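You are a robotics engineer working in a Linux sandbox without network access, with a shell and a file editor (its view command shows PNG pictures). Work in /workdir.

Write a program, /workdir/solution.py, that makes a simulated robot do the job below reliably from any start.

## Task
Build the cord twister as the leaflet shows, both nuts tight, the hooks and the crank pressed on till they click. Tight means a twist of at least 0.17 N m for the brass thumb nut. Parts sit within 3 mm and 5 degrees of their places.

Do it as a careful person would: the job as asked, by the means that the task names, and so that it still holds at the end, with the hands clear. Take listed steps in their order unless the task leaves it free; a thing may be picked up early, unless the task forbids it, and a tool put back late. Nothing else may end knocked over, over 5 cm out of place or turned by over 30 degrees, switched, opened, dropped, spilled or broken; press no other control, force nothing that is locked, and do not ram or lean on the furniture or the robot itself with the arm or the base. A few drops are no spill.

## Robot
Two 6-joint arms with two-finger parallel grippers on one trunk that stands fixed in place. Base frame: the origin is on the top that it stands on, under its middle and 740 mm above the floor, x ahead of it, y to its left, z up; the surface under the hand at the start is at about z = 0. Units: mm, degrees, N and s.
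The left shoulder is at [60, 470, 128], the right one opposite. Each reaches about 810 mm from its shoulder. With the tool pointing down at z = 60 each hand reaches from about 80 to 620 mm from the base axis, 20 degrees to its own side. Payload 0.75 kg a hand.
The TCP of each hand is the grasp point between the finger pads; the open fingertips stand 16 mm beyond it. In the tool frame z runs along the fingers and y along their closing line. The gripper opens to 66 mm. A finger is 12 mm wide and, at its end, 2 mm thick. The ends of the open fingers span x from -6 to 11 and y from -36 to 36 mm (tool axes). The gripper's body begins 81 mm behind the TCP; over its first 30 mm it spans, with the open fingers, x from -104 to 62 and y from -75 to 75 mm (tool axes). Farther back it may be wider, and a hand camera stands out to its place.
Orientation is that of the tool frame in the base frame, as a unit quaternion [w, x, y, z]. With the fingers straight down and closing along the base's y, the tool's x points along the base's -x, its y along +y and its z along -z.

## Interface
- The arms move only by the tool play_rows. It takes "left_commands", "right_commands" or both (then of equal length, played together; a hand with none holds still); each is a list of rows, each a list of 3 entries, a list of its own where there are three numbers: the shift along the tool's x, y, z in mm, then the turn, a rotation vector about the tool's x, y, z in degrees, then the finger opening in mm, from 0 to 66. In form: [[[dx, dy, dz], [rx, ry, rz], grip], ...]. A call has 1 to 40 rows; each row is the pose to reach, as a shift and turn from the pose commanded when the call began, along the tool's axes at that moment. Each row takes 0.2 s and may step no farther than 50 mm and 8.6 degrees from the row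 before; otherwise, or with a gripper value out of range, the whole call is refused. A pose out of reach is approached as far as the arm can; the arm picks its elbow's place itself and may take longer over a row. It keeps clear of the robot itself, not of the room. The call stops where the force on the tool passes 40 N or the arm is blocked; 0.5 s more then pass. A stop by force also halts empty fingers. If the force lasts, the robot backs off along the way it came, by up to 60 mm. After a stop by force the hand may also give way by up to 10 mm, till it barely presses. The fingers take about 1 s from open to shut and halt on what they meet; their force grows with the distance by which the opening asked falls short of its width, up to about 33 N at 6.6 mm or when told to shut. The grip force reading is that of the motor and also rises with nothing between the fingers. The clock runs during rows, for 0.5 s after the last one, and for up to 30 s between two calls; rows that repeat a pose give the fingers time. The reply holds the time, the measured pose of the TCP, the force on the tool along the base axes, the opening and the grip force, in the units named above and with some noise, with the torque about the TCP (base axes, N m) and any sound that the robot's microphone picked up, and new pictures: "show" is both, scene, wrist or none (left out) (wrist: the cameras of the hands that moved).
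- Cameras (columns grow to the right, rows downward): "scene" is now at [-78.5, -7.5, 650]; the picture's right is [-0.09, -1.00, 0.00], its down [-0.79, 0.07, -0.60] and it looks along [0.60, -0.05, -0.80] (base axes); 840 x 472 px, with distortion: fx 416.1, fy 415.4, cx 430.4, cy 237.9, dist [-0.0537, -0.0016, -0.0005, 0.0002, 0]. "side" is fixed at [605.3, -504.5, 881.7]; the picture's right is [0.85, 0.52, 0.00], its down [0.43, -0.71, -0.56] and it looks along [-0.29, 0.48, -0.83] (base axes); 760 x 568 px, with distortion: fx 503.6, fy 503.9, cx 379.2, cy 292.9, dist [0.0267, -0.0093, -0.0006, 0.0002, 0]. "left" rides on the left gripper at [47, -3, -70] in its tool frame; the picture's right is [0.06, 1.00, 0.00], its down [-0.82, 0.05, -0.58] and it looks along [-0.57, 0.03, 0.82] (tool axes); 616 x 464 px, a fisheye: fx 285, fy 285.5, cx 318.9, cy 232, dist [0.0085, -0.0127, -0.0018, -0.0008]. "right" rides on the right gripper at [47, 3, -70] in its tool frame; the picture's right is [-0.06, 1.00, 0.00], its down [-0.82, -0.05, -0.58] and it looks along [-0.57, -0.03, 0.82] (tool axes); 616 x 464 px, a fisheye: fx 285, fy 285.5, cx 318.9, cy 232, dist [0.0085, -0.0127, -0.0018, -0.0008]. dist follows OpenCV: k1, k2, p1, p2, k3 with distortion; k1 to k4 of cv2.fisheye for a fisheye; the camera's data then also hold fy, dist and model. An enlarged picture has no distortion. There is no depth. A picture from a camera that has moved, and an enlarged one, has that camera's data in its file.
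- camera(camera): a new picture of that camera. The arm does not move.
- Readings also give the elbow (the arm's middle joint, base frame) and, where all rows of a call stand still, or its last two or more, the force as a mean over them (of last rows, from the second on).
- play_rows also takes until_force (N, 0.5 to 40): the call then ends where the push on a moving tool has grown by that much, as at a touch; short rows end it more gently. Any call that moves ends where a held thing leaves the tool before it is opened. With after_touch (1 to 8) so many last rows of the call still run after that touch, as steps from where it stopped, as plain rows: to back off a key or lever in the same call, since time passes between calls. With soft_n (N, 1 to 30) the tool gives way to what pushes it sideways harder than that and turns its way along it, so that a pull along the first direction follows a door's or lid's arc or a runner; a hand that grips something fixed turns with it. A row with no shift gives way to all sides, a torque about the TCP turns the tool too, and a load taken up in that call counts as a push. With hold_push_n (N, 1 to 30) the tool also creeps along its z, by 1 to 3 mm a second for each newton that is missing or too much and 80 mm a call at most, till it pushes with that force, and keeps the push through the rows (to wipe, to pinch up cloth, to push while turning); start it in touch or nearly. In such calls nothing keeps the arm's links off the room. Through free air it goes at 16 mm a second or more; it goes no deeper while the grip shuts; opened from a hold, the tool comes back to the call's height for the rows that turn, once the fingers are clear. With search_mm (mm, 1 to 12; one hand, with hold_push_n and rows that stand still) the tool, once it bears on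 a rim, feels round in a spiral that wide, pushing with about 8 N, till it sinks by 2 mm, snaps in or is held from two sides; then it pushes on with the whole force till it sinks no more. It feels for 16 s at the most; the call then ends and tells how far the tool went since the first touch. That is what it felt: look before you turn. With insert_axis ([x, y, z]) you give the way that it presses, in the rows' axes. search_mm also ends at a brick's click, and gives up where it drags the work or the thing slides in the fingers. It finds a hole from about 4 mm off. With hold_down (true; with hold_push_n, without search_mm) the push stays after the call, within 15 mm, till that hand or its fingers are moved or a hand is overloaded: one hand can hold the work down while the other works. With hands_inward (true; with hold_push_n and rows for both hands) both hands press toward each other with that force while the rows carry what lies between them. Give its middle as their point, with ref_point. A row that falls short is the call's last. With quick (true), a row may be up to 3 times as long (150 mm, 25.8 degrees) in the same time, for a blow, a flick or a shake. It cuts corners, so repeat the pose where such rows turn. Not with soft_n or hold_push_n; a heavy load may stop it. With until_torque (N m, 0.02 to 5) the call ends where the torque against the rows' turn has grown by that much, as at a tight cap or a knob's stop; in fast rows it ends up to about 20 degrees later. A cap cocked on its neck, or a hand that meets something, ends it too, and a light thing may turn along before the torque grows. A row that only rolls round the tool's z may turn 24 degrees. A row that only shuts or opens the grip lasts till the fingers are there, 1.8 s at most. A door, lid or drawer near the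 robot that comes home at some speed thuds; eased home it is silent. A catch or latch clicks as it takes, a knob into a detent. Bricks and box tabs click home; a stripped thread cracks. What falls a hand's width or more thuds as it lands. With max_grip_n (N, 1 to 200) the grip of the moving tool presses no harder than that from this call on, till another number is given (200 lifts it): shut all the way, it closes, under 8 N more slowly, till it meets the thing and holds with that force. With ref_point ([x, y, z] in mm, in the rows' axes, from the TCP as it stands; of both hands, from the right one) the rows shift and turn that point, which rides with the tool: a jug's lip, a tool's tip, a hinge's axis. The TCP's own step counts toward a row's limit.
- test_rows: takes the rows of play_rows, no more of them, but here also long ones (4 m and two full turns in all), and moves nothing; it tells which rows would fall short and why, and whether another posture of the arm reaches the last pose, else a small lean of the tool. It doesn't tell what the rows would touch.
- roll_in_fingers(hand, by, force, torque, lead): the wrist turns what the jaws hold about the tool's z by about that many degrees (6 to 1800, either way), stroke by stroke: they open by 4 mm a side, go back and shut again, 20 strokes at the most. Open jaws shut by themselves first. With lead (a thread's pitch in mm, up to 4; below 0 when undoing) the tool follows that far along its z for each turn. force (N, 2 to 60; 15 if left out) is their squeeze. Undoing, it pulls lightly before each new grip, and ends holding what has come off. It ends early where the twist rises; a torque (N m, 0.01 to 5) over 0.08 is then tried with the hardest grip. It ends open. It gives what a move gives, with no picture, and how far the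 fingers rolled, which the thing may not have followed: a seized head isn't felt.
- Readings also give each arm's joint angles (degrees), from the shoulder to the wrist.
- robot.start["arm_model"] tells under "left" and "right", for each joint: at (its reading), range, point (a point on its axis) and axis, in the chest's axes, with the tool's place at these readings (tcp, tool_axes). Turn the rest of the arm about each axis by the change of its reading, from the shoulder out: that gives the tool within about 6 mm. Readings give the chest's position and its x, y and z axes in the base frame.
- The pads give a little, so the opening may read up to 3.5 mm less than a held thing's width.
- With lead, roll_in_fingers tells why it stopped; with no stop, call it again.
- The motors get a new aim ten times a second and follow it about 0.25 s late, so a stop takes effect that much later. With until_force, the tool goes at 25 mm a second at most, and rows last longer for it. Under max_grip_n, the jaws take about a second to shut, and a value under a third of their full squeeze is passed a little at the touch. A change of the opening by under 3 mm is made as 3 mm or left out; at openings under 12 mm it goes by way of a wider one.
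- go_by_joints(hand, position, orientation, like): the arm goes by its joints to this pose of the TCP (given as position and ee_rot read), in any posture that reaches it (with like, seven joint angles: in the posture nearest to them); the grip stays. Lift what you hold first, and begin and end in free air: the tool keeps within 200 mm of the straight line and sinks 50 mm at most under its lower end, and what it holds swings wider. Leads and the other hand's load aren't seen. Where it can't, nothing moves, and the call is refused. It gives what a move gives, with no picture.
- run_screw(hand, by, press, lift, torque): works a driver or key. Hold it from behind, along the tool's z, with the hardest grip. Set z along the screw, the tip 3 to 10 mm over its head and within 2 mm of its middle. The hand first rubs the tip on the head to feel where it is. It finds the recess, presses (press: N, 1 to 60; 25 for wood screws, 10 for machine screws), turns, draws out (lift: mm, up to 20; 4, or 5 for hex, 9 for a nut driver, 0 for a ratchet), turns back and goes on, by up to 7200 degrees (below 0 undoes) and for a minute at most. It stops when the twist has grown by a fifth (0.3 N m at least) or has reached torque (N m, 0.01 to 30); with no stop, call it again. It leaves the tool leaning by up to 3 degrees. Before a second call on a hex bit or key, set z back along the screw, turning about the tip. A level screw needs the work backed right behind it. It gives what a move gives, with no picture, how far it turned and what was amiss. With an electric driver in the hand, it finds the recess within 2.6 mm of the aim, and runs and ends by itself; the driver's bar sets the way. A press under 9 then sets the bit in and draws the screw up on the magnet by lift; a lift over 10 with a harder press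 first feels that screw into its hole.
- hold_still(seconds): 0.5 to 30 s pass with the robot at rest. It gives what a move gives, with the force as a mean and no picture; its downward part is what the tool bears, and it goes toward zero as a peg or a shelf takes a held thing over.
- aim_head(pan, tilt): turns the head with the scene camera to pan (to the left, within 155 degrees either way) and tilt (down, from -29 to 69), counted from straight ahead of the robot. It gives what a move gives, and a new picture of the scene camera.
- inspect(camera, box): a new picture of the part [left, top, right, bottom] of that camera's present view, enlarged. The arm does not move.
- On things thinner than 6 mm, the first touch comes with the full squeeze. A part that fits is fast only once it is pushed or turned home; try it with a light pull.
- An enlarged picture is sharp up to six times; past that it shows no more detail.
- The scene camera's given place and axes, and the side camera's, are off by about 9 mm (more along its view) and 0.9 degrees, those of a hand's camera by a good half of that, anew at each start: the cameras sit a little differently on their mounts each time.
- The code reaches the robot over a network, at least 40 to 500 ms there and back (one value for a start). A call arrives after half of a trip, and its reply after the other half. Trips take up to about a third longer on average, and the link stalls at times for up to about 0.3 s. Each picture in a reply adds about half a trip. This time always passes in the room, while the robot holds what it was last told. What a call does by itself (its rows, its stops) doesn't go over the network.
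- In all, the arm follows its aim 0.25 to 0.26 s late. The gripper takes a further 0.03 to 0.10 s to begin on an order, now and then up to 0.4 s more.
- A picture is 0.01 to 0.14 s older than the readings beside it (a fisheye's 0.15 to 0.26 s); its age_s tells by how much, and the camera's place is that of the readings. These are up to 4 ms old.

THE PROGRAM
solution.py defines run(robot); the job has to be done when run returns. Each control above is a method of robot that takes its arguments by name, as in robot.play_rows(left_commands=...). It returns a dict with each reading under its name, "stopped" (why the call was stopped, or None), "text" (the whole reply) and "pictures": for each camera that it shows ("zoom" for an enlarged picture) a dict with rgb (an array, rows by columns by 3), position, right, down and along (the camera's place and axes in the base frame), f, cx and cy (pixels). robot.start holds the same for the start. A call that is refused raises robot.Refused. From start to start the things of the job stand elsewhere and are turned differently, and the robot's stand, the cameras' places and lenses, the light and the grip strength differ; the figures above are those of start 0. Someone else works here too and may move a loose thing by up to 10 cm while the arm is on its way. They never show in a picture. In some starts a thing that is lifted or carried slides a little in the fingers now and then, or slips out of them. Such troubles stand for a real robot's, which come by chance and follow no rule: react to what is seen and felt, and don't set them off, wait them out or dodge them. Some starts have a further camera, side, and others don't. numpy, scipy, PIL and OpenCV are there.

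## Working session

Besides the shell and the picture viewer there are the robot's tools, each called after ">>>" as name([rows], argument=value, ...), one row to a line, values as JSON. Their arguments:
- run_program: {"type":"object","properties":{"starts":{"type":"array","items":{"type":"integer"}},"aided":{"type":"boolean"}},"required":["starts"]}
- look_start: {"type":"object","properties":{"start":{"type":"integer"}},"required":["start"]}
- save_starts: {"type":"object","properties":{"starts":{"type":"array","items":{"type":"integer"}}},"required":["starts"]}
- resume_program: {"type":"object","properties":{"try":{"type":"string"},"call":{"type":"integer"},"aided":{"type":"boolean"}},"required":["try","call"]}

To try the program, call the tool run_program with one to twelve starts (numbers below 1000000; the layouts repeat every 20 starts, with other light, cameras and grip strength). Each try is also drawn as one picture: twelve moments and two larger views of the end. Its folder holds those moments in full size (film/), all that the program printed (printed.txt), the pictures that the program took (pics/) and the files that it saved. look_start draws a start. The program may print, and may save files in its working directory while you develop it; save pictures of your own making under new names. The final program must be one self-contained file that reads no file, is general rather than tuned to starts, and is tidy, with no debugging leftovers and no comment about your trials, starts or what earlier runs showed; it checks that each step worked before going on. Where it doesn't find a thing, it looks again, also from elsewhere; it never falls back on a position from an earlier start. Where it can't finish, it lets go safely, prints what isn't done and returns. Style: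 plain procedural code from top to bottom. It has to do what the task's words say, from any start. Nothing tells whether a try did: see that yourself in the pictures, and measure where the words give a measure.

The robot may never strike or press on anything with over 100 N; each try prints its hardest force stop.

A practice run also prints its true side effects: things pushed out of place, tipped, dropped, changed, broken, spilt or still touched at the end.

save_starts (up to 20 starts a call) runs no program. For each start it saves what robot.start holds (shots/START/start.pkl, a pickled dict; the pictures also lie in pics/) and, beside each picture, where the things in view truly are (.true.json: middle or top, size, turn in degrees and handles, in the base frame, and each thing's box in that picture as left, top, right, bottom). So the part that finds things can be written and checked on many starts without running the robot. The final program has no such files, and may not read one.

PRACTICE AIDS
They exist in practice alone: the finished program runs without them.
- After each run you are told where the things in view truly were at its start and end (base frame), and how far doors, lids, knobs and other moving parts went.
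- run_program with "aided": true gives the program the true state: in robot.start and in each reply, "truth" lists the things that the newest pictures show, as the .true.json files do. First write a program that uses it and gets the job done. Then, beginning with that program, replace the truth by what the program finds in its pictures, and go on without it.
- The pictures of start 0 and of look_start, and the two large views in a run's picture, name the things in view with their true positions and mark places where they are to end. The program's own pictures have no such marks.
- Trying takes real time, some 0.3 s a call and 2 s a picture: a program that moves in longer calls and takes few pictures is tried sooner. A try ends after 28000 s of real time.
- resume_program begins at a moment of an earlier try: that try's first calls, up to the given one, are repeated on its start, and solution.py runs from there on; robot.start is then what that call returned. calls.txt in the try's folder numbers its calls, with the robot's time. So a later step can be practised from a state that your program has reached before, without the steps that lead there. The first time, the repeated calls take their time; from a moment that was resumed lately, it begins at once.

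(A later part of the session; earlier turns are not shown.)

View /workdir/tmp/m.png

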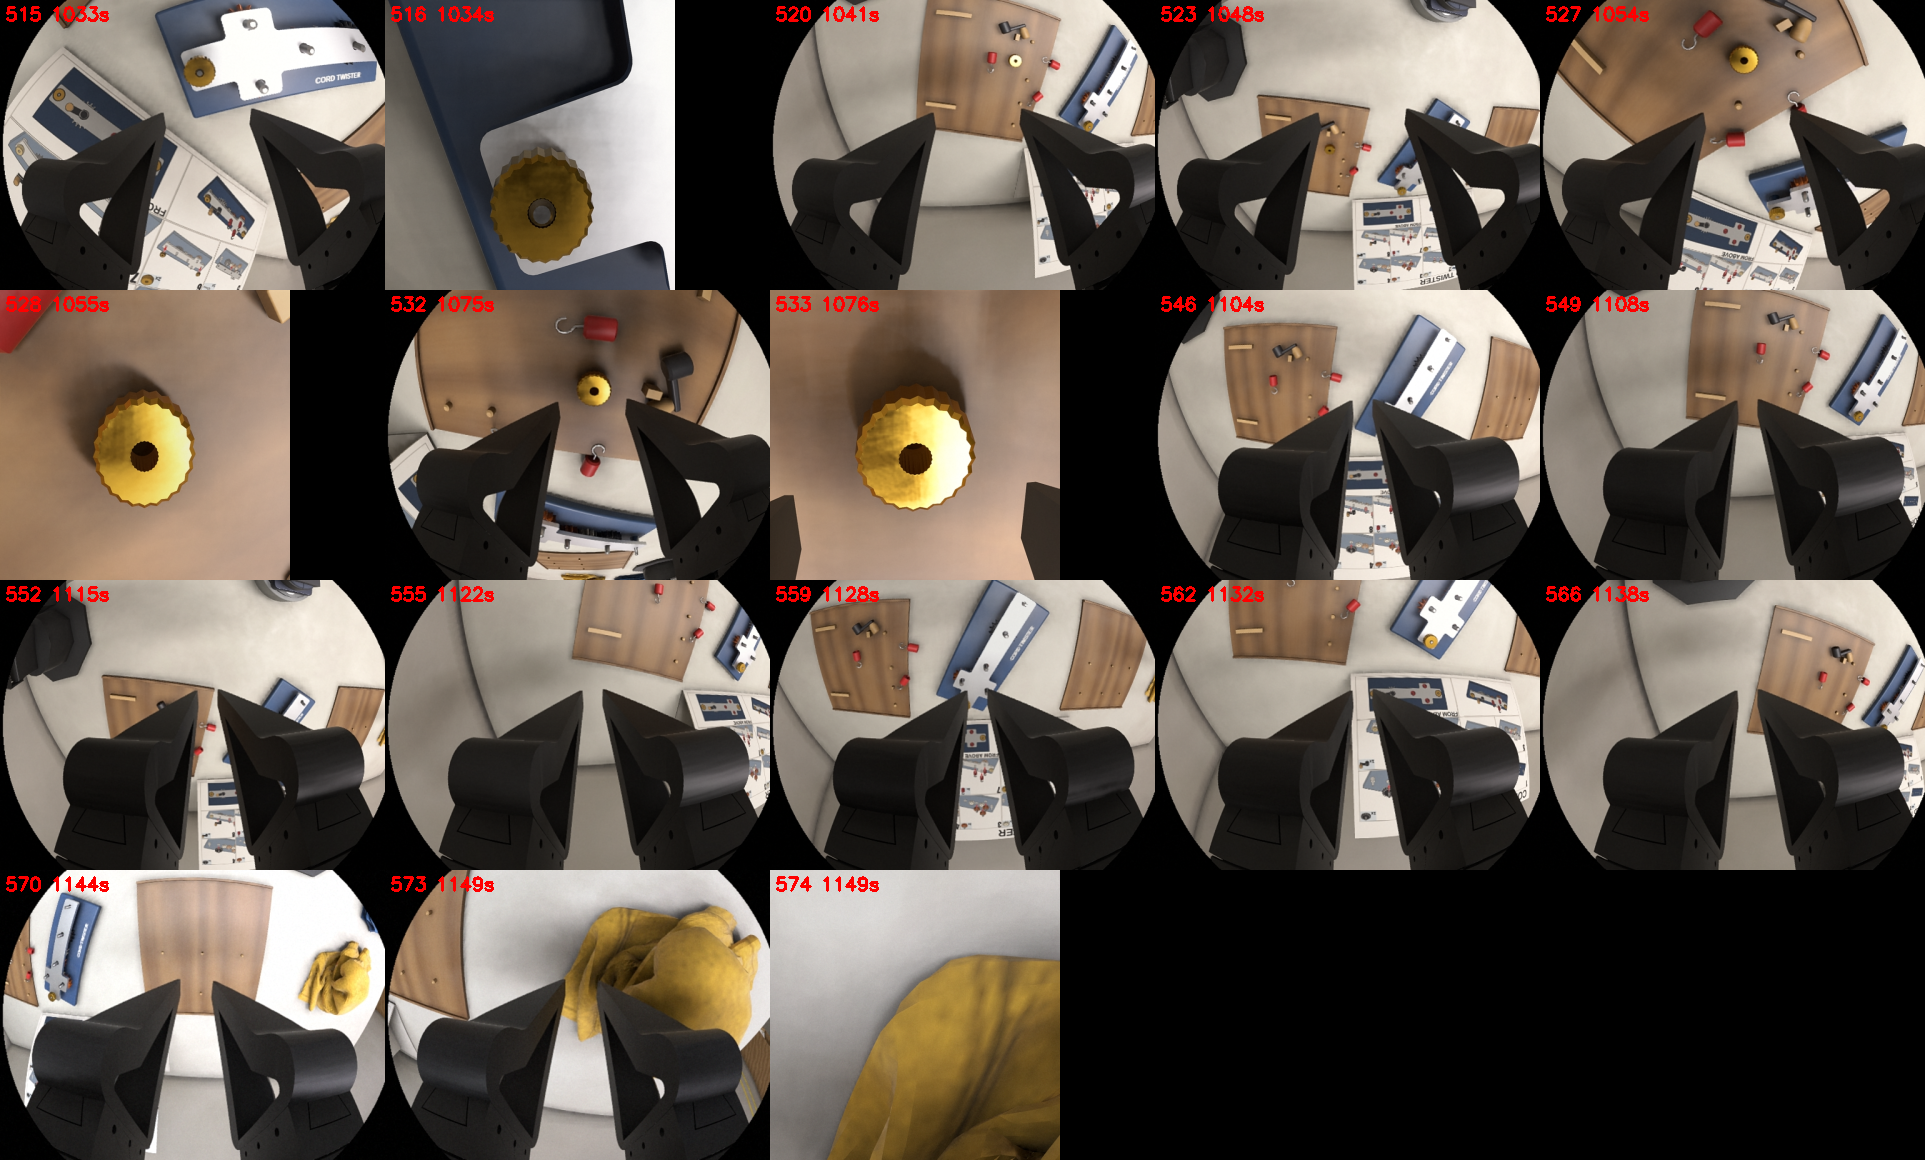

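```bash
cd /workdir && cat src/27_room.py src/15_shapes.py; cat > dev/probe.py <<'EOF'
def run(robot):
    print(robot.start["text"][:1800])
    for k in range(3):
        r=robot.camera(camera="right")
        for t in r.get("truth") or []:
            if "bed" in t["name"] or "nut" in t["name"]: print(r["time_s"],t["name"],t["centre"],t["yaw"],t.get("tilt"))
        if k==0: robot.inspect(camera="right",box=[220,100,420,300])
        r=robot.camera(camera="scene")
        for t in r.get("truth") or []:
            if "nut" in t["name"]: print('scene',r["time_s"],t["name"],t["centre"],t["yaw"],t.get("tilt"))
EOF
cp dev/probe.py solution.py
```

```text
# ---------------------------------------------------------------- room for the hand

TRUNK = (18, 0, 55, 900)
BOARD_HEIGHT, LOOSE_HEIGHT = 8.0, 29.0
TRAVEL_HEIGHT = 135.0
WALL = -575.0  # the right arm's stand reaches this far, and the wall may be just behind it
UPPER_ARM = box((-40, 40), (-35, 35), (320,))


def hull(kind):
    return [cylinder(radius, 0, top, x, y) for x, y, radius, top in kind.columns]


def obstacles(job):
    """Upright cylinders (x, y, radius, top) round the trunk and what has been built so far."""
    columns = [TRUNK]
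    if job.bed is not None:
        for listed, T in [(BED_COLUMNS, np.eye(4))] + [(kind.columns, T) for kind, T in job.built]:
            columns += [(*apply(job.bed @ T, [x, y, 0])[:2], radius, T[2, 3] + top) for x, y, radius, top in listed]
    return np.array(columns, float)


def elbow_room(arm, q):
    return apply(joint_frames(arm, q[:2])[1], arm.points[1] + UPPER_ARM)[:, 1].min() - WALL


def clearance(job, arm, q, opening, columns, load=()):
    """The arm's distance from the columns, the leaflet that leans behind the work, the boards and the wall."""
    finger = FINGER_POINTS + [0, opening / 2, 0]
    x, y, z = apply(hand_pose(arm, q), np.vstack([HAND_BODY, finger, finger * [1, -1, 1], *load])).T
    beside = np.hypot(x[:, None] - columns[:, 0], y[:, None] - columns[:, 1]) - columns[:, 2]
    leaflet = np.max([0.9 * (job.depth + 0.45 * z - x), np.abs(y) - 340, z - 280], 0)
    return min(np.maximum(beside, z[:, None] - columns[:, 3]).min(), leaflet.min(),
               z[:len(HAND_BODY)].min() - BOARD_HEIGHT, y.min() - WALL, elbow_room(arm, q))


def pose_cost(job, arm, H, opening, columns):
    """How awkward a hand pose is; infinite where it is out of reach, touches something or leaves no way up."""
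    q = joints_for(arm, H)
    margin = min((q - JOINT_LOW).min(), (JOINT_HIGH - q).min())
    room = clearance(job, arm, q, opening, columns) if margin > 0 else -1
    if room < 0 or elbow_room(arm, q) < 140 and elbow_room(arm, raised(arm, q, TRAVEL_HEIGHT)) < 0:
        return np.inf
    tightness = max(0, 5 - room, LOOSE_HEIGHT - apply(H, HAND_BODY)[:, 2].min())
    return 0.4 * max(0, 12 - margin) + 2 * tightness + (abs(q[3]) + abs(q[5])) / 70


def route(job, arm, H, extra, near, far):
    """Joint aims up, across between two depths and down to a hand pose, after the room that they leave."""
    columns, goal = obstacles(job), joints_for(arm, H)
    load = [] if arm.load is None else [apply(arm.load.held, p) for p in hull(arm.load.kind)]
    hang = max([0] + [-(p @ H[2, :3]).min() for p in load])
    ends = [raised(arm, q, job.top + hang + 30 + extra) for q in (arm.aim, goal)]
    drawn = [reach_for(arm, q, np.clip(hand_pose(arm, q)[:3, 3], [near, -900, 0], [far, 900, 900])) for q in ends]
    stops = [arm.aim, ends[0], *drawn, ends[1], goal]
    legs = [line(arm, a, b) if np.abs(a - b).max() > 0.01 else [] for a, b in zip(stops, stops[1:])]
    return min([12] + [clearance(job, arm, q, arm.width, columns, load) for q in sum(legs[1:4], [])]), sum(legs, [])


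def move_over(job, arm, H):
    """Go to a hand pose; where the direct way is tight or blocked, by a higher one over the middle of the table."""
    ways, loaded = [(0, 0, 900), (45, 0, 900), (0, 330, 390), (45, 330, 390), (100, 300, 300)], holding(arm)
    for _ in range(2):
        routes = []
        while len(routes) < len(ways) and all(room < 12 for room, _ in routes):
            routes.append(route(job, arm, H, *ways[len(routes)]))
        best = np.argmax([room for room, _ in routes])
        if play(arm, routes[best][1]):
            return True
        if loaded and not holding(arm):
            break
        del ways[best]
    return False


def park(job, arm):
    arm.parked = arm.parked or move_over(job, arm, pose((290, arm.sign * 450, 200), downward(180)))
    return arm.parked


def travel(job, arm, H):
    """Go to a hand pose with the other arm out of the way."""
    arm.parked = False
    return park(job, job.arms[arm is job.arms[0]]) and move_over(job, arm, H)


def camera_at(arm, target, distance, yaw, pitch, lean):
    """The hand pose that shows a target in the clear part of the picture, above the fingers."""
    R = downward(yaw, pitch) @ rot(EX * lean)
    eye = (inv(arm.tips) @ arm.mount)[:3, 3]
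    return pose(target - R @ (eye + distance * rot(-10 * EY) @ EZ), R)


def look_at(job, arm, target, distance, yaw=None, pitch=0.0, lean=0.0):
    """Take a picture of a target, from as near the wanted side as the arm gets; None if it cannot."""
    if yaw is None:
        yaw = heading(arm.points[1] - target)
    columns, options = obstacles(job) + [0, 0, 20, 8], []
    for turn in (0, -30, 30, -60, 60, -90, 90):
        for more in (0, 10, -10, 20, 30, 40):
            for farther in (0, 40):
                H = camera_at(arm, np.array(target, float), distance + farther, yaw + turn, pitch + more, lean)
                cost = pose_cost(job, arm, shifted(H, -12 * EZ), arm.width, columns)
                options.append((cost + abs(turn) / 20 + abs(more) / 5 + farther / 8, H))
    cost, H = min(options, key=lambda option: option[0])
    return look(arm) if np.isfinite(cost) and travel(job, arm, H) else None


# ---------------------------------------------------------------- shapes
# A shape is a list of layers: convex pieces, and the colour channel in which they are bright.
# Each layer hides those before it; one without a channel does nothing else. A flat layer faces away from the first.

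def ring(radius, z, x=0.0, y=0.0, count=24):
    angles = np.arange(count) * 2 * np.pi / count
    return np.stack([x + radius * np.cos(angles), y + radius * np.sin(angles), np.full(count, z)], 1)


def cylinder(radius, low, high, x=0.0, y=0.0):
    return np.vstack([ring(radius, low, x, y), ring(radius, high, x, y)])


def box(xs, ys, zs):
    return np.array([[x, y, z] for x in xs for y in ys for z in zs], float)


def lathe(profile, x=0.0, y=0.0):
    return np.vstack([ring(radius, z, x, y) for radius, z in profile])


def gear(teeth):
    hub = 1.25 * teeth - 2.9
    tooth = np.vstack([box((hub - 1, hub + 2.2), (-1.7, 1.7), (2, 10)),
                       box((hub - 1, hub + 5.2), (-0.3, 0.3), (0, 12))])
    return [cylinder(hub, 0, 12)] + [tooth @ rot(EZ * 360 * k / teeth).T for k in range(teeth)]


def knurl(count, profile):
    ridge = np.array([rot(EZ * side * 180 / count) @ [radius * (0.93 if side else 1), 0, z]
                      for radius, z in profile for side in (-1, 0, 1)])
    core = lathe([(0.93 * radius, z) for radius, z in profile])
    return [core] + [ridge @ rot(EZ * 360 * k / count).T for k in range(count)]


def lattice(xs, ys, zs, spacing=14):
    return box(*(np.linspace(low, high, int((high - low) / spacing) + 2) for low, high in (xs, ys, zs)))


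# The bed and the places on it, in a frame on the table under its middle.
WHITE_PINS = [(-45.0, 0.0), (15.8, 0.0)]
HOOK_PINS = [(-60.2, 26.33), (-60.2, -26.33), (-14.6, 0.0)]
CRANK_PIN = (53.7, 0.0)
PINS = WHITE_PINS + HOOK_PINS + [CRANK_PIN]
POSTS = [(-106.0, 0.0), (114.0, 0.0)]
WASHER_TOP, PIN_TOP, POST_TOP, PLATE_TOP, CLICKED, THREAD_START, STUD_TOP = 18.0, 29.0, 31.5, 37.5, 40.5, 43.5, 52.0

SLAB = np.vstack([box((-129.6, 129.6), (-57.5, 57.5), (1, 14.3)), box((-127, 127), (-55, 55), (17,))])
BED = [([SLAB], "bed"),
       ([ring(9.2, WASHER_TOP, *p) for p in PINS] + [ring(8.1, POST_TOP, *p) for p in POSTS], "steel"),
       ([cylinder(3.5, 18, PIN_TOP, *p) for p in PINS] + [cylinder(4, POST_TOP, STUD_TOP, *p) for p in POSTS], None)]
BED_COLUMNS = ([(x, 0, 58, 17) for x in range(-80, 81, 40)] + [(*p, 3, PIN_TOP) for p in PINS]
               + [(*p, 8, POST_TOP) for p in POSTS] + [(*p, 3, STUD_TOP) for p in POSTS])

TOOTH_RIDGES = [box((10, 17.1), (-0.35, 0.35), (12,)) @ rot(EZ * 30 * k).T for k in range(12)]
NUT_PROFILE = [(11.2, 4), (12.1, 5), (12.1, 13), (11.2, 14)]
WIRE_PATH = np.array([(0, 0, 20.9), (0, 0, 25), (0, 3.7, 28.7), (0, 4.9, 31.5), (0, 4.7, 34.3), (0, 2.9, 36.7),
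                      (0, 0, 37.6), (0, -2.9, 36.7), (0, -4.7, 34.3), (0, -5, 32)])
BEAD = 0.95 * unit(box(*[(-1, 0, 1)] * 3))
WIRE = [np.vstack([a + BEAD, b + BEAD]) for a, b in zip(WIRE_PATH, WIRE_PATH[1:])]
SHAFT = lathe([(4, 12), (4, 32), (2, 34)])
CRANK_ARM = np.vstack([box((5, 36), (-5, 5), (14, 18)), box((5, 35), (-6, 6), (14, 18)),
                       box((5, 35), (-5, 5), (13, 19))])

UPRIGHT = [np.eye(3)]
ASKEW = [rot(rot(EZ * way) @ EX * tilt) @ rot(EZ * way / 7) for tilt in (16, 38) for way in range(tilt, 360, 60)]
LYING = [rot(EZ * way) @ rot(EY * 90) for way in range(0, 360, 30)]
UPSIDE_DOWN = [R @ rot(EX * 180) for R in UPRIGHT + ASKEW]
TOPPLED = LYING + [R @ rot(EY * 35) for R in LYING]

# A kind of part, in a frame at the bottom of its bore:
#   columns  upright cylinders (x, y, radius, top) that hold it
#   paint    the channel that shows it, as a spot of radius `spot` round the point `middle`
#   rests    the ways in which it may lie, and size how much of the table a close view of it takes in
#   period   the turn after which it looks the same
#   grip     the point that the pads hold, the tips reaching `depth` beyond it
#   lines    the directions in which the fingers may close on it; none if it is round there
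#   width    what the fingers read there, and opening how far they open for it
#   entry    the height at which its bore meets its pin, and seat where it ends

WHITE_GEAR = SimpleNamespace(
    name="white gear", shape=[([ring(12.1, 12, count=36)] + TOOTH_RIDGES, "light"), ([ring(3.25, 12)], "dark")],
    columns=[(0, 0, 17.5, 12)],
    paint="white paint", spot=12, middle=(0, 0, 11), rests=UPRIGHT + ASKEW, size=65, period=30,
    grip=(0, 0, 6), depth=2.5, lines=[rot(EZ * way) @ EY for way in range(15, 360, 30)], width=32.2, opening=48,
    entry=PIN_TOP, seat=WASHER_TOP)
ORANGE_GEAR = SimpleNamespace(
    name="orange gear", shape=[(gear(12), "orange"), ([SHAFT], "any")], columns=[(0, 0, 17.5, 12), (0, 0, 4, 34)],
    paint="orange paint", spot=15, middle=(0, 0, 7), rests=UPRIGHT + ASKEW + TOPPLED, size=65, period=30,
    grip=(0, 0, 20), depth=4.5, lines=[], width=6.4, opening=26, entry=PIN_TOP, seat=WASHER_TOP)
BLACK_GEAR = SimpleNamespace(
    name="black gear", shape=[(gear(18), "dark"), ([SHAFT], "any")], columns=[(0, 0, 25, 12), (0, 0, 4, 34)],
    paint="black paint", spot=22, middle=(0, 0, 7), rests=UPRIGHT + ASKEW + TOPPLED, size=80, period=20,
    grip=(0, 0, 20), depth=4.5, lines=[], width=6.4, opening=26, entry=PIN_TOP, seat=WASHER_TOP)
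PLATE = SimpleNamespace(
    name="cover plate",
    shape=[([box((-118, 126), (-18.1, 18.1), (6,)), box((-80.3, -40.1), (-38.3, 38.3), (6,))], "any"),
           ([ring(4.75, 6, *p) for p in HOOK_PINS + [CRANK_PIN, POSTS[0]]] + [ring(3.7, 6, *POSTS[1])], "any")],
    columns=[(x, 0, 18, 6) for x in range(-100, 109, 16)] + [(-60, 20, 20, 6), (-60, -20, 20, 6)],
    paint=None, spot=40, middle=(0, 0, 6), rests=UPRIGHT, size=300, period=360,
    grip=(-3, 0, 3), depth=5, lines=[EY, -EY], width=35.2, opening=54, entry=STUD_TOP, seat=POST_TOP)
NUT = SimpleNamespace(
    name="thumb nut",
    shape=[(knurl(24, NUT_PROFILE) + [cylinder(7, 0, 4)], "any"),
           (knurl(24, NUT_PROFILE[2:3]), "any"), (knurl(24, NUT_PROFILE[3:]), "any"), ([ring(3.25, 14)], "dark"),
           (knurl(24, NUT_PROFILE[1:2]), "any"), (knurl(24, NUT_PROFILE[:1]), "any"),
           ([ring(7, 0)], "any"), ([ring(3.25, 0)], "dark")],
    columns=[(0, 0, 12, 14)],
    paint="brass", spot=11, middle=(0, 0, 9), rests=UPRIGHT + ASKEW + LYING + UPSIDE_DOWN, size=55, period=15,
    grip=(0, 0, 9), depth=5, lines=[], width=22.7, opening=38, entry=STUD_TOP, seat=THREAD_START)
HOOK = SimpleNamespace(
    name="hook", shape=[([lathe([(7, 0), (8, 1), (8, 18), (6, 20)])], "red"), ([ring(8, 18)], "any"),
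                        ([ring(6, 20)], "any"), (WIRE, "any")],
    columns=[(0, 0, 8, 39)],
    paint="red paint", spot=9, middle=(0, 0, 10), size=70, period=360,
    rests=[R @ rot(EZ * turn) for R in LYING + UPRIGHT for turn in (0, 180)],
    grip=(0, 0, 12), depth=2.5, lines=[], width=14.5, opening=30, entry=STUD_TOP, seat=CLICKED)
CRANK = SimpleNamespace(
    name="crank", shape=[([lathe([(8, 0), (9, 1), (9, 18), (7, 20)]), CRANK_ARM], "dark"),
                         ([lathe([(5, 19), (7.5, 26), (7.5, 37.5), (6.8, 39.3), (5, 40)], 30)], "any")],
    columns=[(0, 0, 9, 20), (17, 0, 7, 19), (30, 0, 7.5, 40)],
    paint="black paint", spot=10, middle=(1, 0, 11), size=105, period=360,
    rests=[rot(EZ * way) @ rot(turn) for turn, step in ((90 * EX, 10), (-90 * EX, 10), (20 * EY, 20), (215 * EY, 20))
           for way in range(0, 360, step)],
    grip=(30, 0, 32), depth=2.5, lines=[], width=13.6, opening=28, entry=STUD_TOP, seat=CLICKED)

# Other holds (grip, depth, lines, width) by which a part that lies against something can be laid elsewhere.
SPARE_HOLDS = {
    WHITE_GEAR.name: [((0, 0, 7.5), 1, WHITE_GEAR.lines, 32.2)],
    ORANGE_GEAR.name: [((0, 0, 27), 2, [], 6.4), ((0, 0, 6), 2, WHITE_GEAR.lines, 32.2)],
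    BLACK_GEAR.name: [((0, 0, 27), 2, [], 6.4),
                      ((0, 0, 6), 2, [rot(EZ * way) @ EY for way in range(0, 360, 20)], 47.5)],
    PLATE.name: [((x, 0, 3), 3, PLATE.lines, 35.2) for x in (-3, 25, -25, 50)],
    NUT.name: [((0, 0, 10), 2, [], 22.7), ((0, 0, 7), 1, [EZ, -EZ], 12.7)],
    HOOK.name: [((0, 0, 19.3), 5, [EZ, -EZ], 38),
                ((0, 0, 32.5), 4, [EY, -EY], 10.5), ((0, 0, 32.5), 4, [EX, -EX], 1.5)],
    CRANK.name: [((0, 0, 10), 5, [EZ, -EZ], 19), ((0, 0, 5.5), 3, [], 16.6)]}

# A finger from its tip, and the gripper's body from between the tips, along the tool's axes.
FINGER = np.array([[-39, 9.5, -100], [-5, 0, 0], [5, 0, 0], [5, 1.9, 0], [13.5, 21, -42], [17, 24, -53],
                   [17, 45, -58], [8, 90, -70], [-20, 90, -95]])
FINGER_EDGES = np.array([[[4.9, 0, 0], [-4.9, 0, 0]], [[-4.9, 0, 0], [-15.3, 2.9, -30]],
                         [[4.9, 1.9, 0], [8.2, 9.1, -16]]])
FINGER_POINTS = np.array([[x, y, -h] for h in (0, 4, 8, 13, 19, 26, 35, 46, 60, 75)
                          for x in np.linspace(-5 - 0.45 * h, 5 + 0.2 * h, 4) for y in (0.1 * h, 2 + 0.45 * h)])
HAND_BODY = np.vstack([lattice((-30, 20), (-76, 76), (-112, -88)), lattice((38, 58), (-12, 12), (-106, -88)),
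                       lattice((-116, -40), (-36, 36), (-150, -104), 20),
                       lattice((-40, 40), (-40, 40), (-250, -130), 45)])
```

>>> resume_program(try="060_start5001", call=558, aided=true)

```text
start 5001: the program crashed; ended at 1122 s after 1 calls; force stops 0; side effects: twister nut1 is still touched; picture: runs/061_start5001/film.png
truly, at the start (base frame, mm): cord twister bed middle [376.0, 97.0, 26.0], turned -90.0 degrees; plain white gear middle [338.0, 393.0, 12.0], turned -58.0 degrees; plain white gear middle [413.0, 354.0, 12.0], turned -169.0 degrees; orange hook gear middle [476.0, 486.0, 23.0], turned 94.0 degrees; orange hook gear middle [412.0, 473.0, 23.0], turned 140.0 degrees; orange hook gear middle [345.0, 474.0, 23.0], turned 41.0 degrees; large black gear middle [303.0, 313.0, 23.0], turned 165.0 degrees; cover plate middle [365.0, -285.0, 17.0], turned 0.0 degrees; brass thumb nut middle [377.0, -207.0, 13.0], turned -23.0 degrees; brass thumb nut middle [331.0, -128.0, 13.0], turned -98.0 degrees; red hook middle [432.0, -89.0, 8.0], turned -50.0 degrees; red hook middle [371.0, -141.0, 14.0], turned 88.0 degrees; red hook middle [366.0, -83.0, 8.0], turned 92.0 degrees; black crank middle [287.0, -85.0, 11.0], turned -29.0 degrees; parts board middle [365.0, 375.0, 7.0], turned -90.0 degrees; parts board middle [365.0, -215.0, 10.0], turned -90.0 degrees
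truly, at the end (base frame, mm): cord twister bed middle [374.0, 97.0, 26.0], turned -89.0 degrees; plain white gear middle [373.0, 142.0, 24.0], turned -74.0 degrees; plain white gear middle [374.0, 81.0, 24.0], turned 106.0 degrees; orange hook gear middle [346.0, 157.0, 35.0], turned 62.0 degrees; orange hook gear middle [399.0, 158.0, 35.0], turned 151.0 degrees; orange hook gear middle [373.0, 112.0, 35.0], turned -28.0 degrees; large black gear middle [375.0, 44.0, 35.0], turned 151.0 degrees; cover plate middle [375.0, 94.0, 34.0], turned -89.0 degrees; brass thumb nut middle [371.0, 203.0, 44.0], turned 12.0 degrees; brass thumb nut middle [378.0, -13.0, 59.0], turned -89.0 degrees; red hook middle [432.0, -89.0, 8.0], turned -50.0 degrees; red hook middle [374.0, -145.0, 14.0], turned 91.0 degrees; red hook middle [366.0, -83.0, 8.0], turned 92.0 degrees; black crank middle [287.0, -85.0, 11.0], turned -29.0 degrees; parts board middle [365.0, -215.0, 10.0], turned -90.0 degrees; parts board middle [365.0, 375.0, 7.0], turned -90.0 degrees
time_s: 1121.4
left_position: [288.5, 449.0, 213.2]
left_ee_rot: [-0.009, -0.017, 1.0, -0.012]
left_ft_force: [7.7, -1.0, 3.1]
left_mean force: [6.82, -1.15, 2.08]
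left_ft_torque: [0.08, -0.3, 0.04]
left_grip_width: 49.3
left_grasp_force: 0.1
left_joint angles: [4.0, -23.9, 0.0, 116.5, 1.4, 88.3, 5.8]
left_elbow: [-6.9, 475.1, 426.0]
right_position: [375.8, -2.8, 70.1]
right_ee_rot: [0.025, -0.524, 0.852, -0.005]
right_ft_force: [7.4, 11.9, 8.9]
right_mean force: [6.59, 10.2, 7.49]
right_ft_torque: [-0.3, 0.25, -0.02]
right_grip_width: 22.9
right_grasp_force: 30.2
right_joint angles: [56.6, 45.8, 0.0, 48.9, -1.7, 83.0, -6.5]
right_elbow: [201.0, -256.1, 294.0]
right joints allow a turn about the tool's z of: [180.0, -160.0]
chest position: [0.2, -0.0, 128.1]
chest axes: [[1.0, 0.0, 0.0001], [0.0, 1.0, 0.0], [-0.0001, 0.0, 1.0]]
Traceback (most recent call last):
  File "solution.py", line 6, in run
    if "bed" in t["name"] or "nut" in t["name"]: print(r["time_s"],t["name"],t["centre"],t["yaw"],t.get("tilt"))
                                                       ~^^^^^^^^^^
KeyError: 'time_s'
```

```bash
cd /workdir && cp final_059.py solution.py; cat py; ls -t dev | head -30; ls -t tmp | head -40; cat dev/run.py 2>/dev/null || cat tmp/run.py; cat src/30_cam.py src/40_calib.py
```

```text
#!/bin/bash
cd /workdir; rm -f tmp/m.png; PYTHONPATH=/workdir:$PYTHONPATH exec python "$@"
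probe.py
t16.py
t21.py
t20.py
t19.py
trace.py
t18.py
log.py
t17.py
real.py
t15.py
t14.py
t13.py
t12.py
t11.py
t10.py
t9.py
t8.py
t7.py
t6.py
t5.py
t4.py
t3.py
t2.py
t1.py
m.png
m1.png
run.py
e4.py
n6.py
n5.py
e3.py
n4.py
e2.py
a.txt
n3.py
e1.py
n2.py
b.txt
mc2.py
n1.py
sl.py
seq.py
mc2.txt
mc1.txt
mc.py
hookf.py
mins.py
nutf.py
plan4.py
e5.py
c1.py
lit.py
lit.pkl
lev.py
fits.py
plan3.py
cov.py
rt.py
plan2.py
plan.py
v.py
rect.py
elb.py
a.py
from dbg import *
import pickle,json,glob,os
def state(path):
    job=pickle.load(open(path,'rb')); K={k.name:k for k in (WHITE_GEAR,ORANGE_GEAR,BLACK_GEAR,PLATE,NUT,HOOK,CRANK)}
    for a in job.arms: a.gain=getattr(a,'gain',1/255)
    job.built=[(K[k.name],T) for k,T in job.built]; job.litter=np.zeros((0,3)); return job
def files(run):
    fs=sorted((f for f in glob.glob(f'runs/{run}/pics/*.png') if int(os.path.basename(f).split('_')[0])>0),key=lambda f:int(os.path.basename(f).split('_')[0]))
    calls=[int(l.split()[0]) for l in open(f'runs/{run}/calls.txt') if l.split()[-1] in('camera','inspect')]
    return dict(zip(calls[::-1],fs[::-1]))
def pic(job,run,n,width=66):
    F=files(run); n=max(k for k in F if k<=n); f=F[n]; side=os.path.basename(f)[:-4].split('_')[1]
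    p=json.load(open(f[:-4]+'.json')); p['rgb']=cv2.imread(f)[...,::-1]
    if side=='zoom': return enlarged(pic(job,run,n-1,width),p)
    a={a.side:a for a in job.arms}[side]; a.q=inverse(a,given_camera_pose(p)@inv(a.given_mount)); a.width=width
    return make_view(a,p)


# ---------------------------------------------------------------- pictures

def given_camera_pose(picture):
    return pose(picture["position"], orthonormal([picture[k] for k in ("right", "down", "along")]))


def camera_gain(picture):
    """The factor that brings a camera's values to 0..1; a dim one's are raised till the table is as light as usual."""
    return float(max(1 / 255, 0.78 / np.percentile(picture["rgb"][..., 1], 85)))


def pixels(lens, points):
    """Pixels of points given in the camera's frame."""
    x, y, z = np.moveaxis(points @ lens.get("turn", np.eye(3)), -1, 0)
    if lens.get("model") == "fisheye":
        radius = np.hypot(x, y) + 1e-9
        angle = np.arctan2(radius, z)
        scale = angle * np.polyval(np.r_[lens["dist"][::-1], 1], np.minimum(angle ** 2, 2.2)) / radius
    else:
        scale = 1 / np.maximum(z, 1e-3)
    return np.stack([lens["cx"] + lens["f"] * x * scale, lens["cy"] + lens.get("fy", lens["f"]) * y * scale], -1)


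def rays(lens, uv):
    """Unit rays of pixels, in the camera's frame."""
    xy = (np.asarray(uv, float) - [lens["cx"], lens["cy"]]) / [lens["f"], lens.get("fy", lens["f"])]
    radius = norm(xy, axis=-1, keepdims=True) + 1e-9
    angle = np.arctan(radius)
    if lens.get("model") == "fisheye":
        for _ in range(6):
            angle = radius / np.polyval(np.r_[lens["dist"][::-1], 1], np.minimum(angle ** 2, 2.2))
    return np.concatenate([xy * np.sin(angle) / radius, np.cos(angle)], -1) @ lens.get("turn", np.eye(3)).T


def sample(image, uv):
    uv = np.asarray(uv, np.float32)
    grid = uv if uv.ndim == 3 else uv[:, None]
    values = cv2.remap(image, grid[..., 0], grid[..., 1], cv2.INTER_LINEAR, borderMode=cv2.BORDER_REPLICATE)
    return values if uv.ndim == 3 else values[:, 0]


# ---------------------------------------------------------------- calibration

FINGER_NOISE = (0.3, 0.3, 0.6, 0.3, 0.3, 0.3)
CALIBRATION_VIEWS = [(0, 0, 0, 190), (-80, 10, -15, 200), (80, 10, 15, 200),
                     (0, 40, 0, 220), (-140, -20, 0, 220), (140, -20, 0, 220)]  # turn, pitch, lean, distance


def measure_white(arm, view):
    """The camera's colour cast, from the bright and nearly grey table."""
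    colours = view.rgb[::4, ::4].reshape(-1, 3)
    grey = colours[(colours.min(1) > 0.45) & (colours.max(1) < 0.96) & (colours.min(1) > 0.75 * colours.max(1))]
    arm.white = np.median(grey / grey.mean(1, keepdims=True), 0) if len(grey) > 200 else np.ones(3)


def sight_fingers(arm, views):
    """Where the fingertips are in the camera's frame. They are what stays dark in every view."""
    view = SimpleNamespace(arm=arm, lens=views[0].lens, channels={}, rgb=np.max([v.rgb for v in views], 0))
    points, tangents = [], []
    for side in (1, -1):
        for (a, b), way in zip((FINGER_EDGES + [0, views[0].width / 2, 0]) * [1, side, 1], (-1, -1, 1)):
            points.append(np.linspace(a, b, 14)[2:-2])
            tangents.append(np.tile(unit(b - a) * side * way, (10, 1)))
    points, tangents, nominal = np.vstack(points), np.vstack(tangents), inv(arm.given_mount) @ arm.tips
    shifts = np.stack(np.meshgrid(np.arange(-15, 16, 1.5), np.arange(-15, 16, 1.5), np.arange(-21, 22, 3)), -1)
    shifts = shifts.reshape(-1, 1, 3)
    normals = project_edges(view, nominal, points, tangents)[1]
    uv, dark = pixels(view.lens, apply(nominal, points + shifts)), channel(view, "dark")
    score = (sample(dark, uv - 3 * normals) - sample(dark, uv + 3 * normals)).sum(1)
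    return fit_edges(view, lambda T: [(points, tangents, "dark")], nominal @ pose(shifts[score.argmax(), 0]),
                     (4, 4, 4, 0.5, 0.5, 0.5), (6, 4, 3, 2, 2))


def whitener(information, noise):
    """Scales a pose error to unit variance, given a fit's information and the model's own noise."""
    return np.linalg.cholesky(inv(inv(information + 1e-6 * np.eye(6)) + np.diag(np.square(noise)))).T


def level(T):
    return flat_pose(T[0, 3], T[1, 3], 0, heading(T[:, 0]))


def solve_calibration(job):
    """Joint offsets, camera mounts and bed poses that explain all sightings; gives each sighting's misfit."""
    weights = [whitener(s.fit.information, (0.3, 0.3, 0.3, 0.12, 0.12, 0.12)) for s in job.sightings]
    finger_weights = [whitener(arm.fingers.information, FINGER_NOISE) for arm in job.arms]
    spread = np.r_[([3.0] * 6 + [6.0] * 3 + [0.5] * 3) * 2, [100, 100, 30] * len(job.beds)]
    beds = list(job.beds)

    def errors(x):
        for arm, values in zip(job.arms, x[:24].reshape(2, 12)):
            arm.offsets, arm.mount = values[:6], arm.given_mount @ twist(values[6:])
        job.beds = [bed @ flat_pose(dx, dy, 0, turn) for bed, (dx, dy, turn) in zip(beds, x[24:].reshape(-1, 3))]
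        seen = [w @ untwist(inv(camera_pose(s) @ s.fit.in_camera) @ job.beds[s.place])
                for w, s in zip(weights, job.sightings)]
        tips = [w @ untwist(inv(arm.mount @ arm.fingers.pose) @ arm.tips) for w, arm in zip(finger_weights, job.arms)]
        return np.r_[np.ravel(seen) / (1 + np.ravel(seen) ** 2 / 16) ** 0.25, np.ravel(tips), x / spread]

    start = np.concatenate([np.r_[arm.offsets, untwist(inv(arm.given_mount) @ arm.mount)] for arm in job.arms])
    result = least_squares(errors, np.r_[start, np.zeros(3 * len(beds))], ftol=1e-4)
    misfit = errors(result.x)[:6 * len(weights)]
    job.bed = job.beds[-1]
    return norm(misfit.reshape(-1, 6), axis=1)


def add_sighting(job, view, fit):
    """Take a sighting of the bed into the calibration. One that does not fit means the bed has moved."""
    sighting = SimpleNamespace(arm=view.arm, q=view.q, fit=fit, place=len(job.beds) - 1)
    job.sightings.append(sighting)
    if not job.beds or solve_calibration(job)[-1] > 11:
        job.beds.append(level(camera_pose(view) @ fit.in_camera))
        sighting.place += 1
        solve_calibration(job)


def bed_shape(job):
    """The bed's shape, with the parts that have been built on it hiding some of its edges."""
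    return BED + [([apply(T, piece) for piece in hull(kind)], None) for kind, T in job.built]


def find_bed(job, view):
    """Search a view for the bed. While it is bare, the pattern of washers tells which end is which."""
    grid = level_grid((20, -330), (620, 330), 15, 4)
    blue, sharpness = from_above(view, "blue paint", grid)
    guess, share = match_area((2 * blue - 1) * (sharpness > 0), grid, [SLAB], range(0, 180, 5))
    if share < 0.1:
        return None
    rough = track(view, BED[:1], guess, (20, 20, 20, 4, 4, 8), (20, 14, 9, 5, 3))
    fits = [track(view, bed_shape(job), rough.pose @ flat_pose(0, 0, 0, yaw), (3, 3, 8, 3, 3, 2), (4, 3, 2, 2))
            for yaw in (0, 180)]
    marks = [fit.pose[:3, 0] @ job.bed[:3, 0] if job.built else fit.layers.get("steel", 0) for fit in fits]
    fit = fits[np.argmax(marks)]
    return fit if fit.support > 0.6 and fit.count > 150 and np.ptp(marks) > 0.25 else None


def calibrate(job):
    """Find the fingers in each hand's camera, then the arms' and cameras' errors from views of the bed."""
    views = []
    for arm in job.arms:
        for x, y, z, yaw in ((270, 60, 260, 180), (300, 120, 230, 125), (240, 110, 230, 235)):
            travel(job, arm, pose((x, y * arm.sign, z), downward(yaw)))
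            views.append(look(arm))
        measure_white(arm, views[-3])
        arm.fingers = sight_fingers(arm, views[-3:])
        arm.mount = arm.tips @ inv(arm.fingers.pose)
    for view in views:
        sight_bed(job, view)
    for arm in job.arms[::-1]:
        if job.bed is None and not seek_bed(job, arm):
            return False
        for turn, pitch, lean, distance in CALIBRATION_VIEWS:
            target = job.bed[:3, 3] + EZ * WASHER_TOP
            sight_bed(job, look_at(job, arm, target, distance, heading(arm.points[1] - target) + turn, pitch, lean))
    return all(sum(s.arm is arm for s in job.sightings) >= 4 for arm in job.arms)


def sight_bed(job, view):
    fit = view and find_bed(job, view)
    if fit:
        add_sighting(job, view, fit)
        job.depth = max(job.depth, apply(job.bed, SLAB)[:, 0].max() + 15)
    return bool(fit)


def seek_bed(job, arm):
    targets = [(330, 0, 15), (200, 100 * arm.sign, 15), (450, 100 * arm.sign, 15), (330, -100 * arm.sign, 15)]
    return any(sight_bed(job, look_at(job, arm, target, 330)) for target in targets)


def follow_bed(job, view, blockers=()):
    """The bed's pose as this view shows it, which also cancels the camera's own error; None if it has moved away."""
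    fit = track(view, bed_shape(job), job.bed, (2, 2, 1, 0.3, 0.3, 1), (6, 4, 3, 2), blockers)
    if fit.support < 0.5:
        return None
    job.bed = level(fit.pose)
    return fit.pose
```

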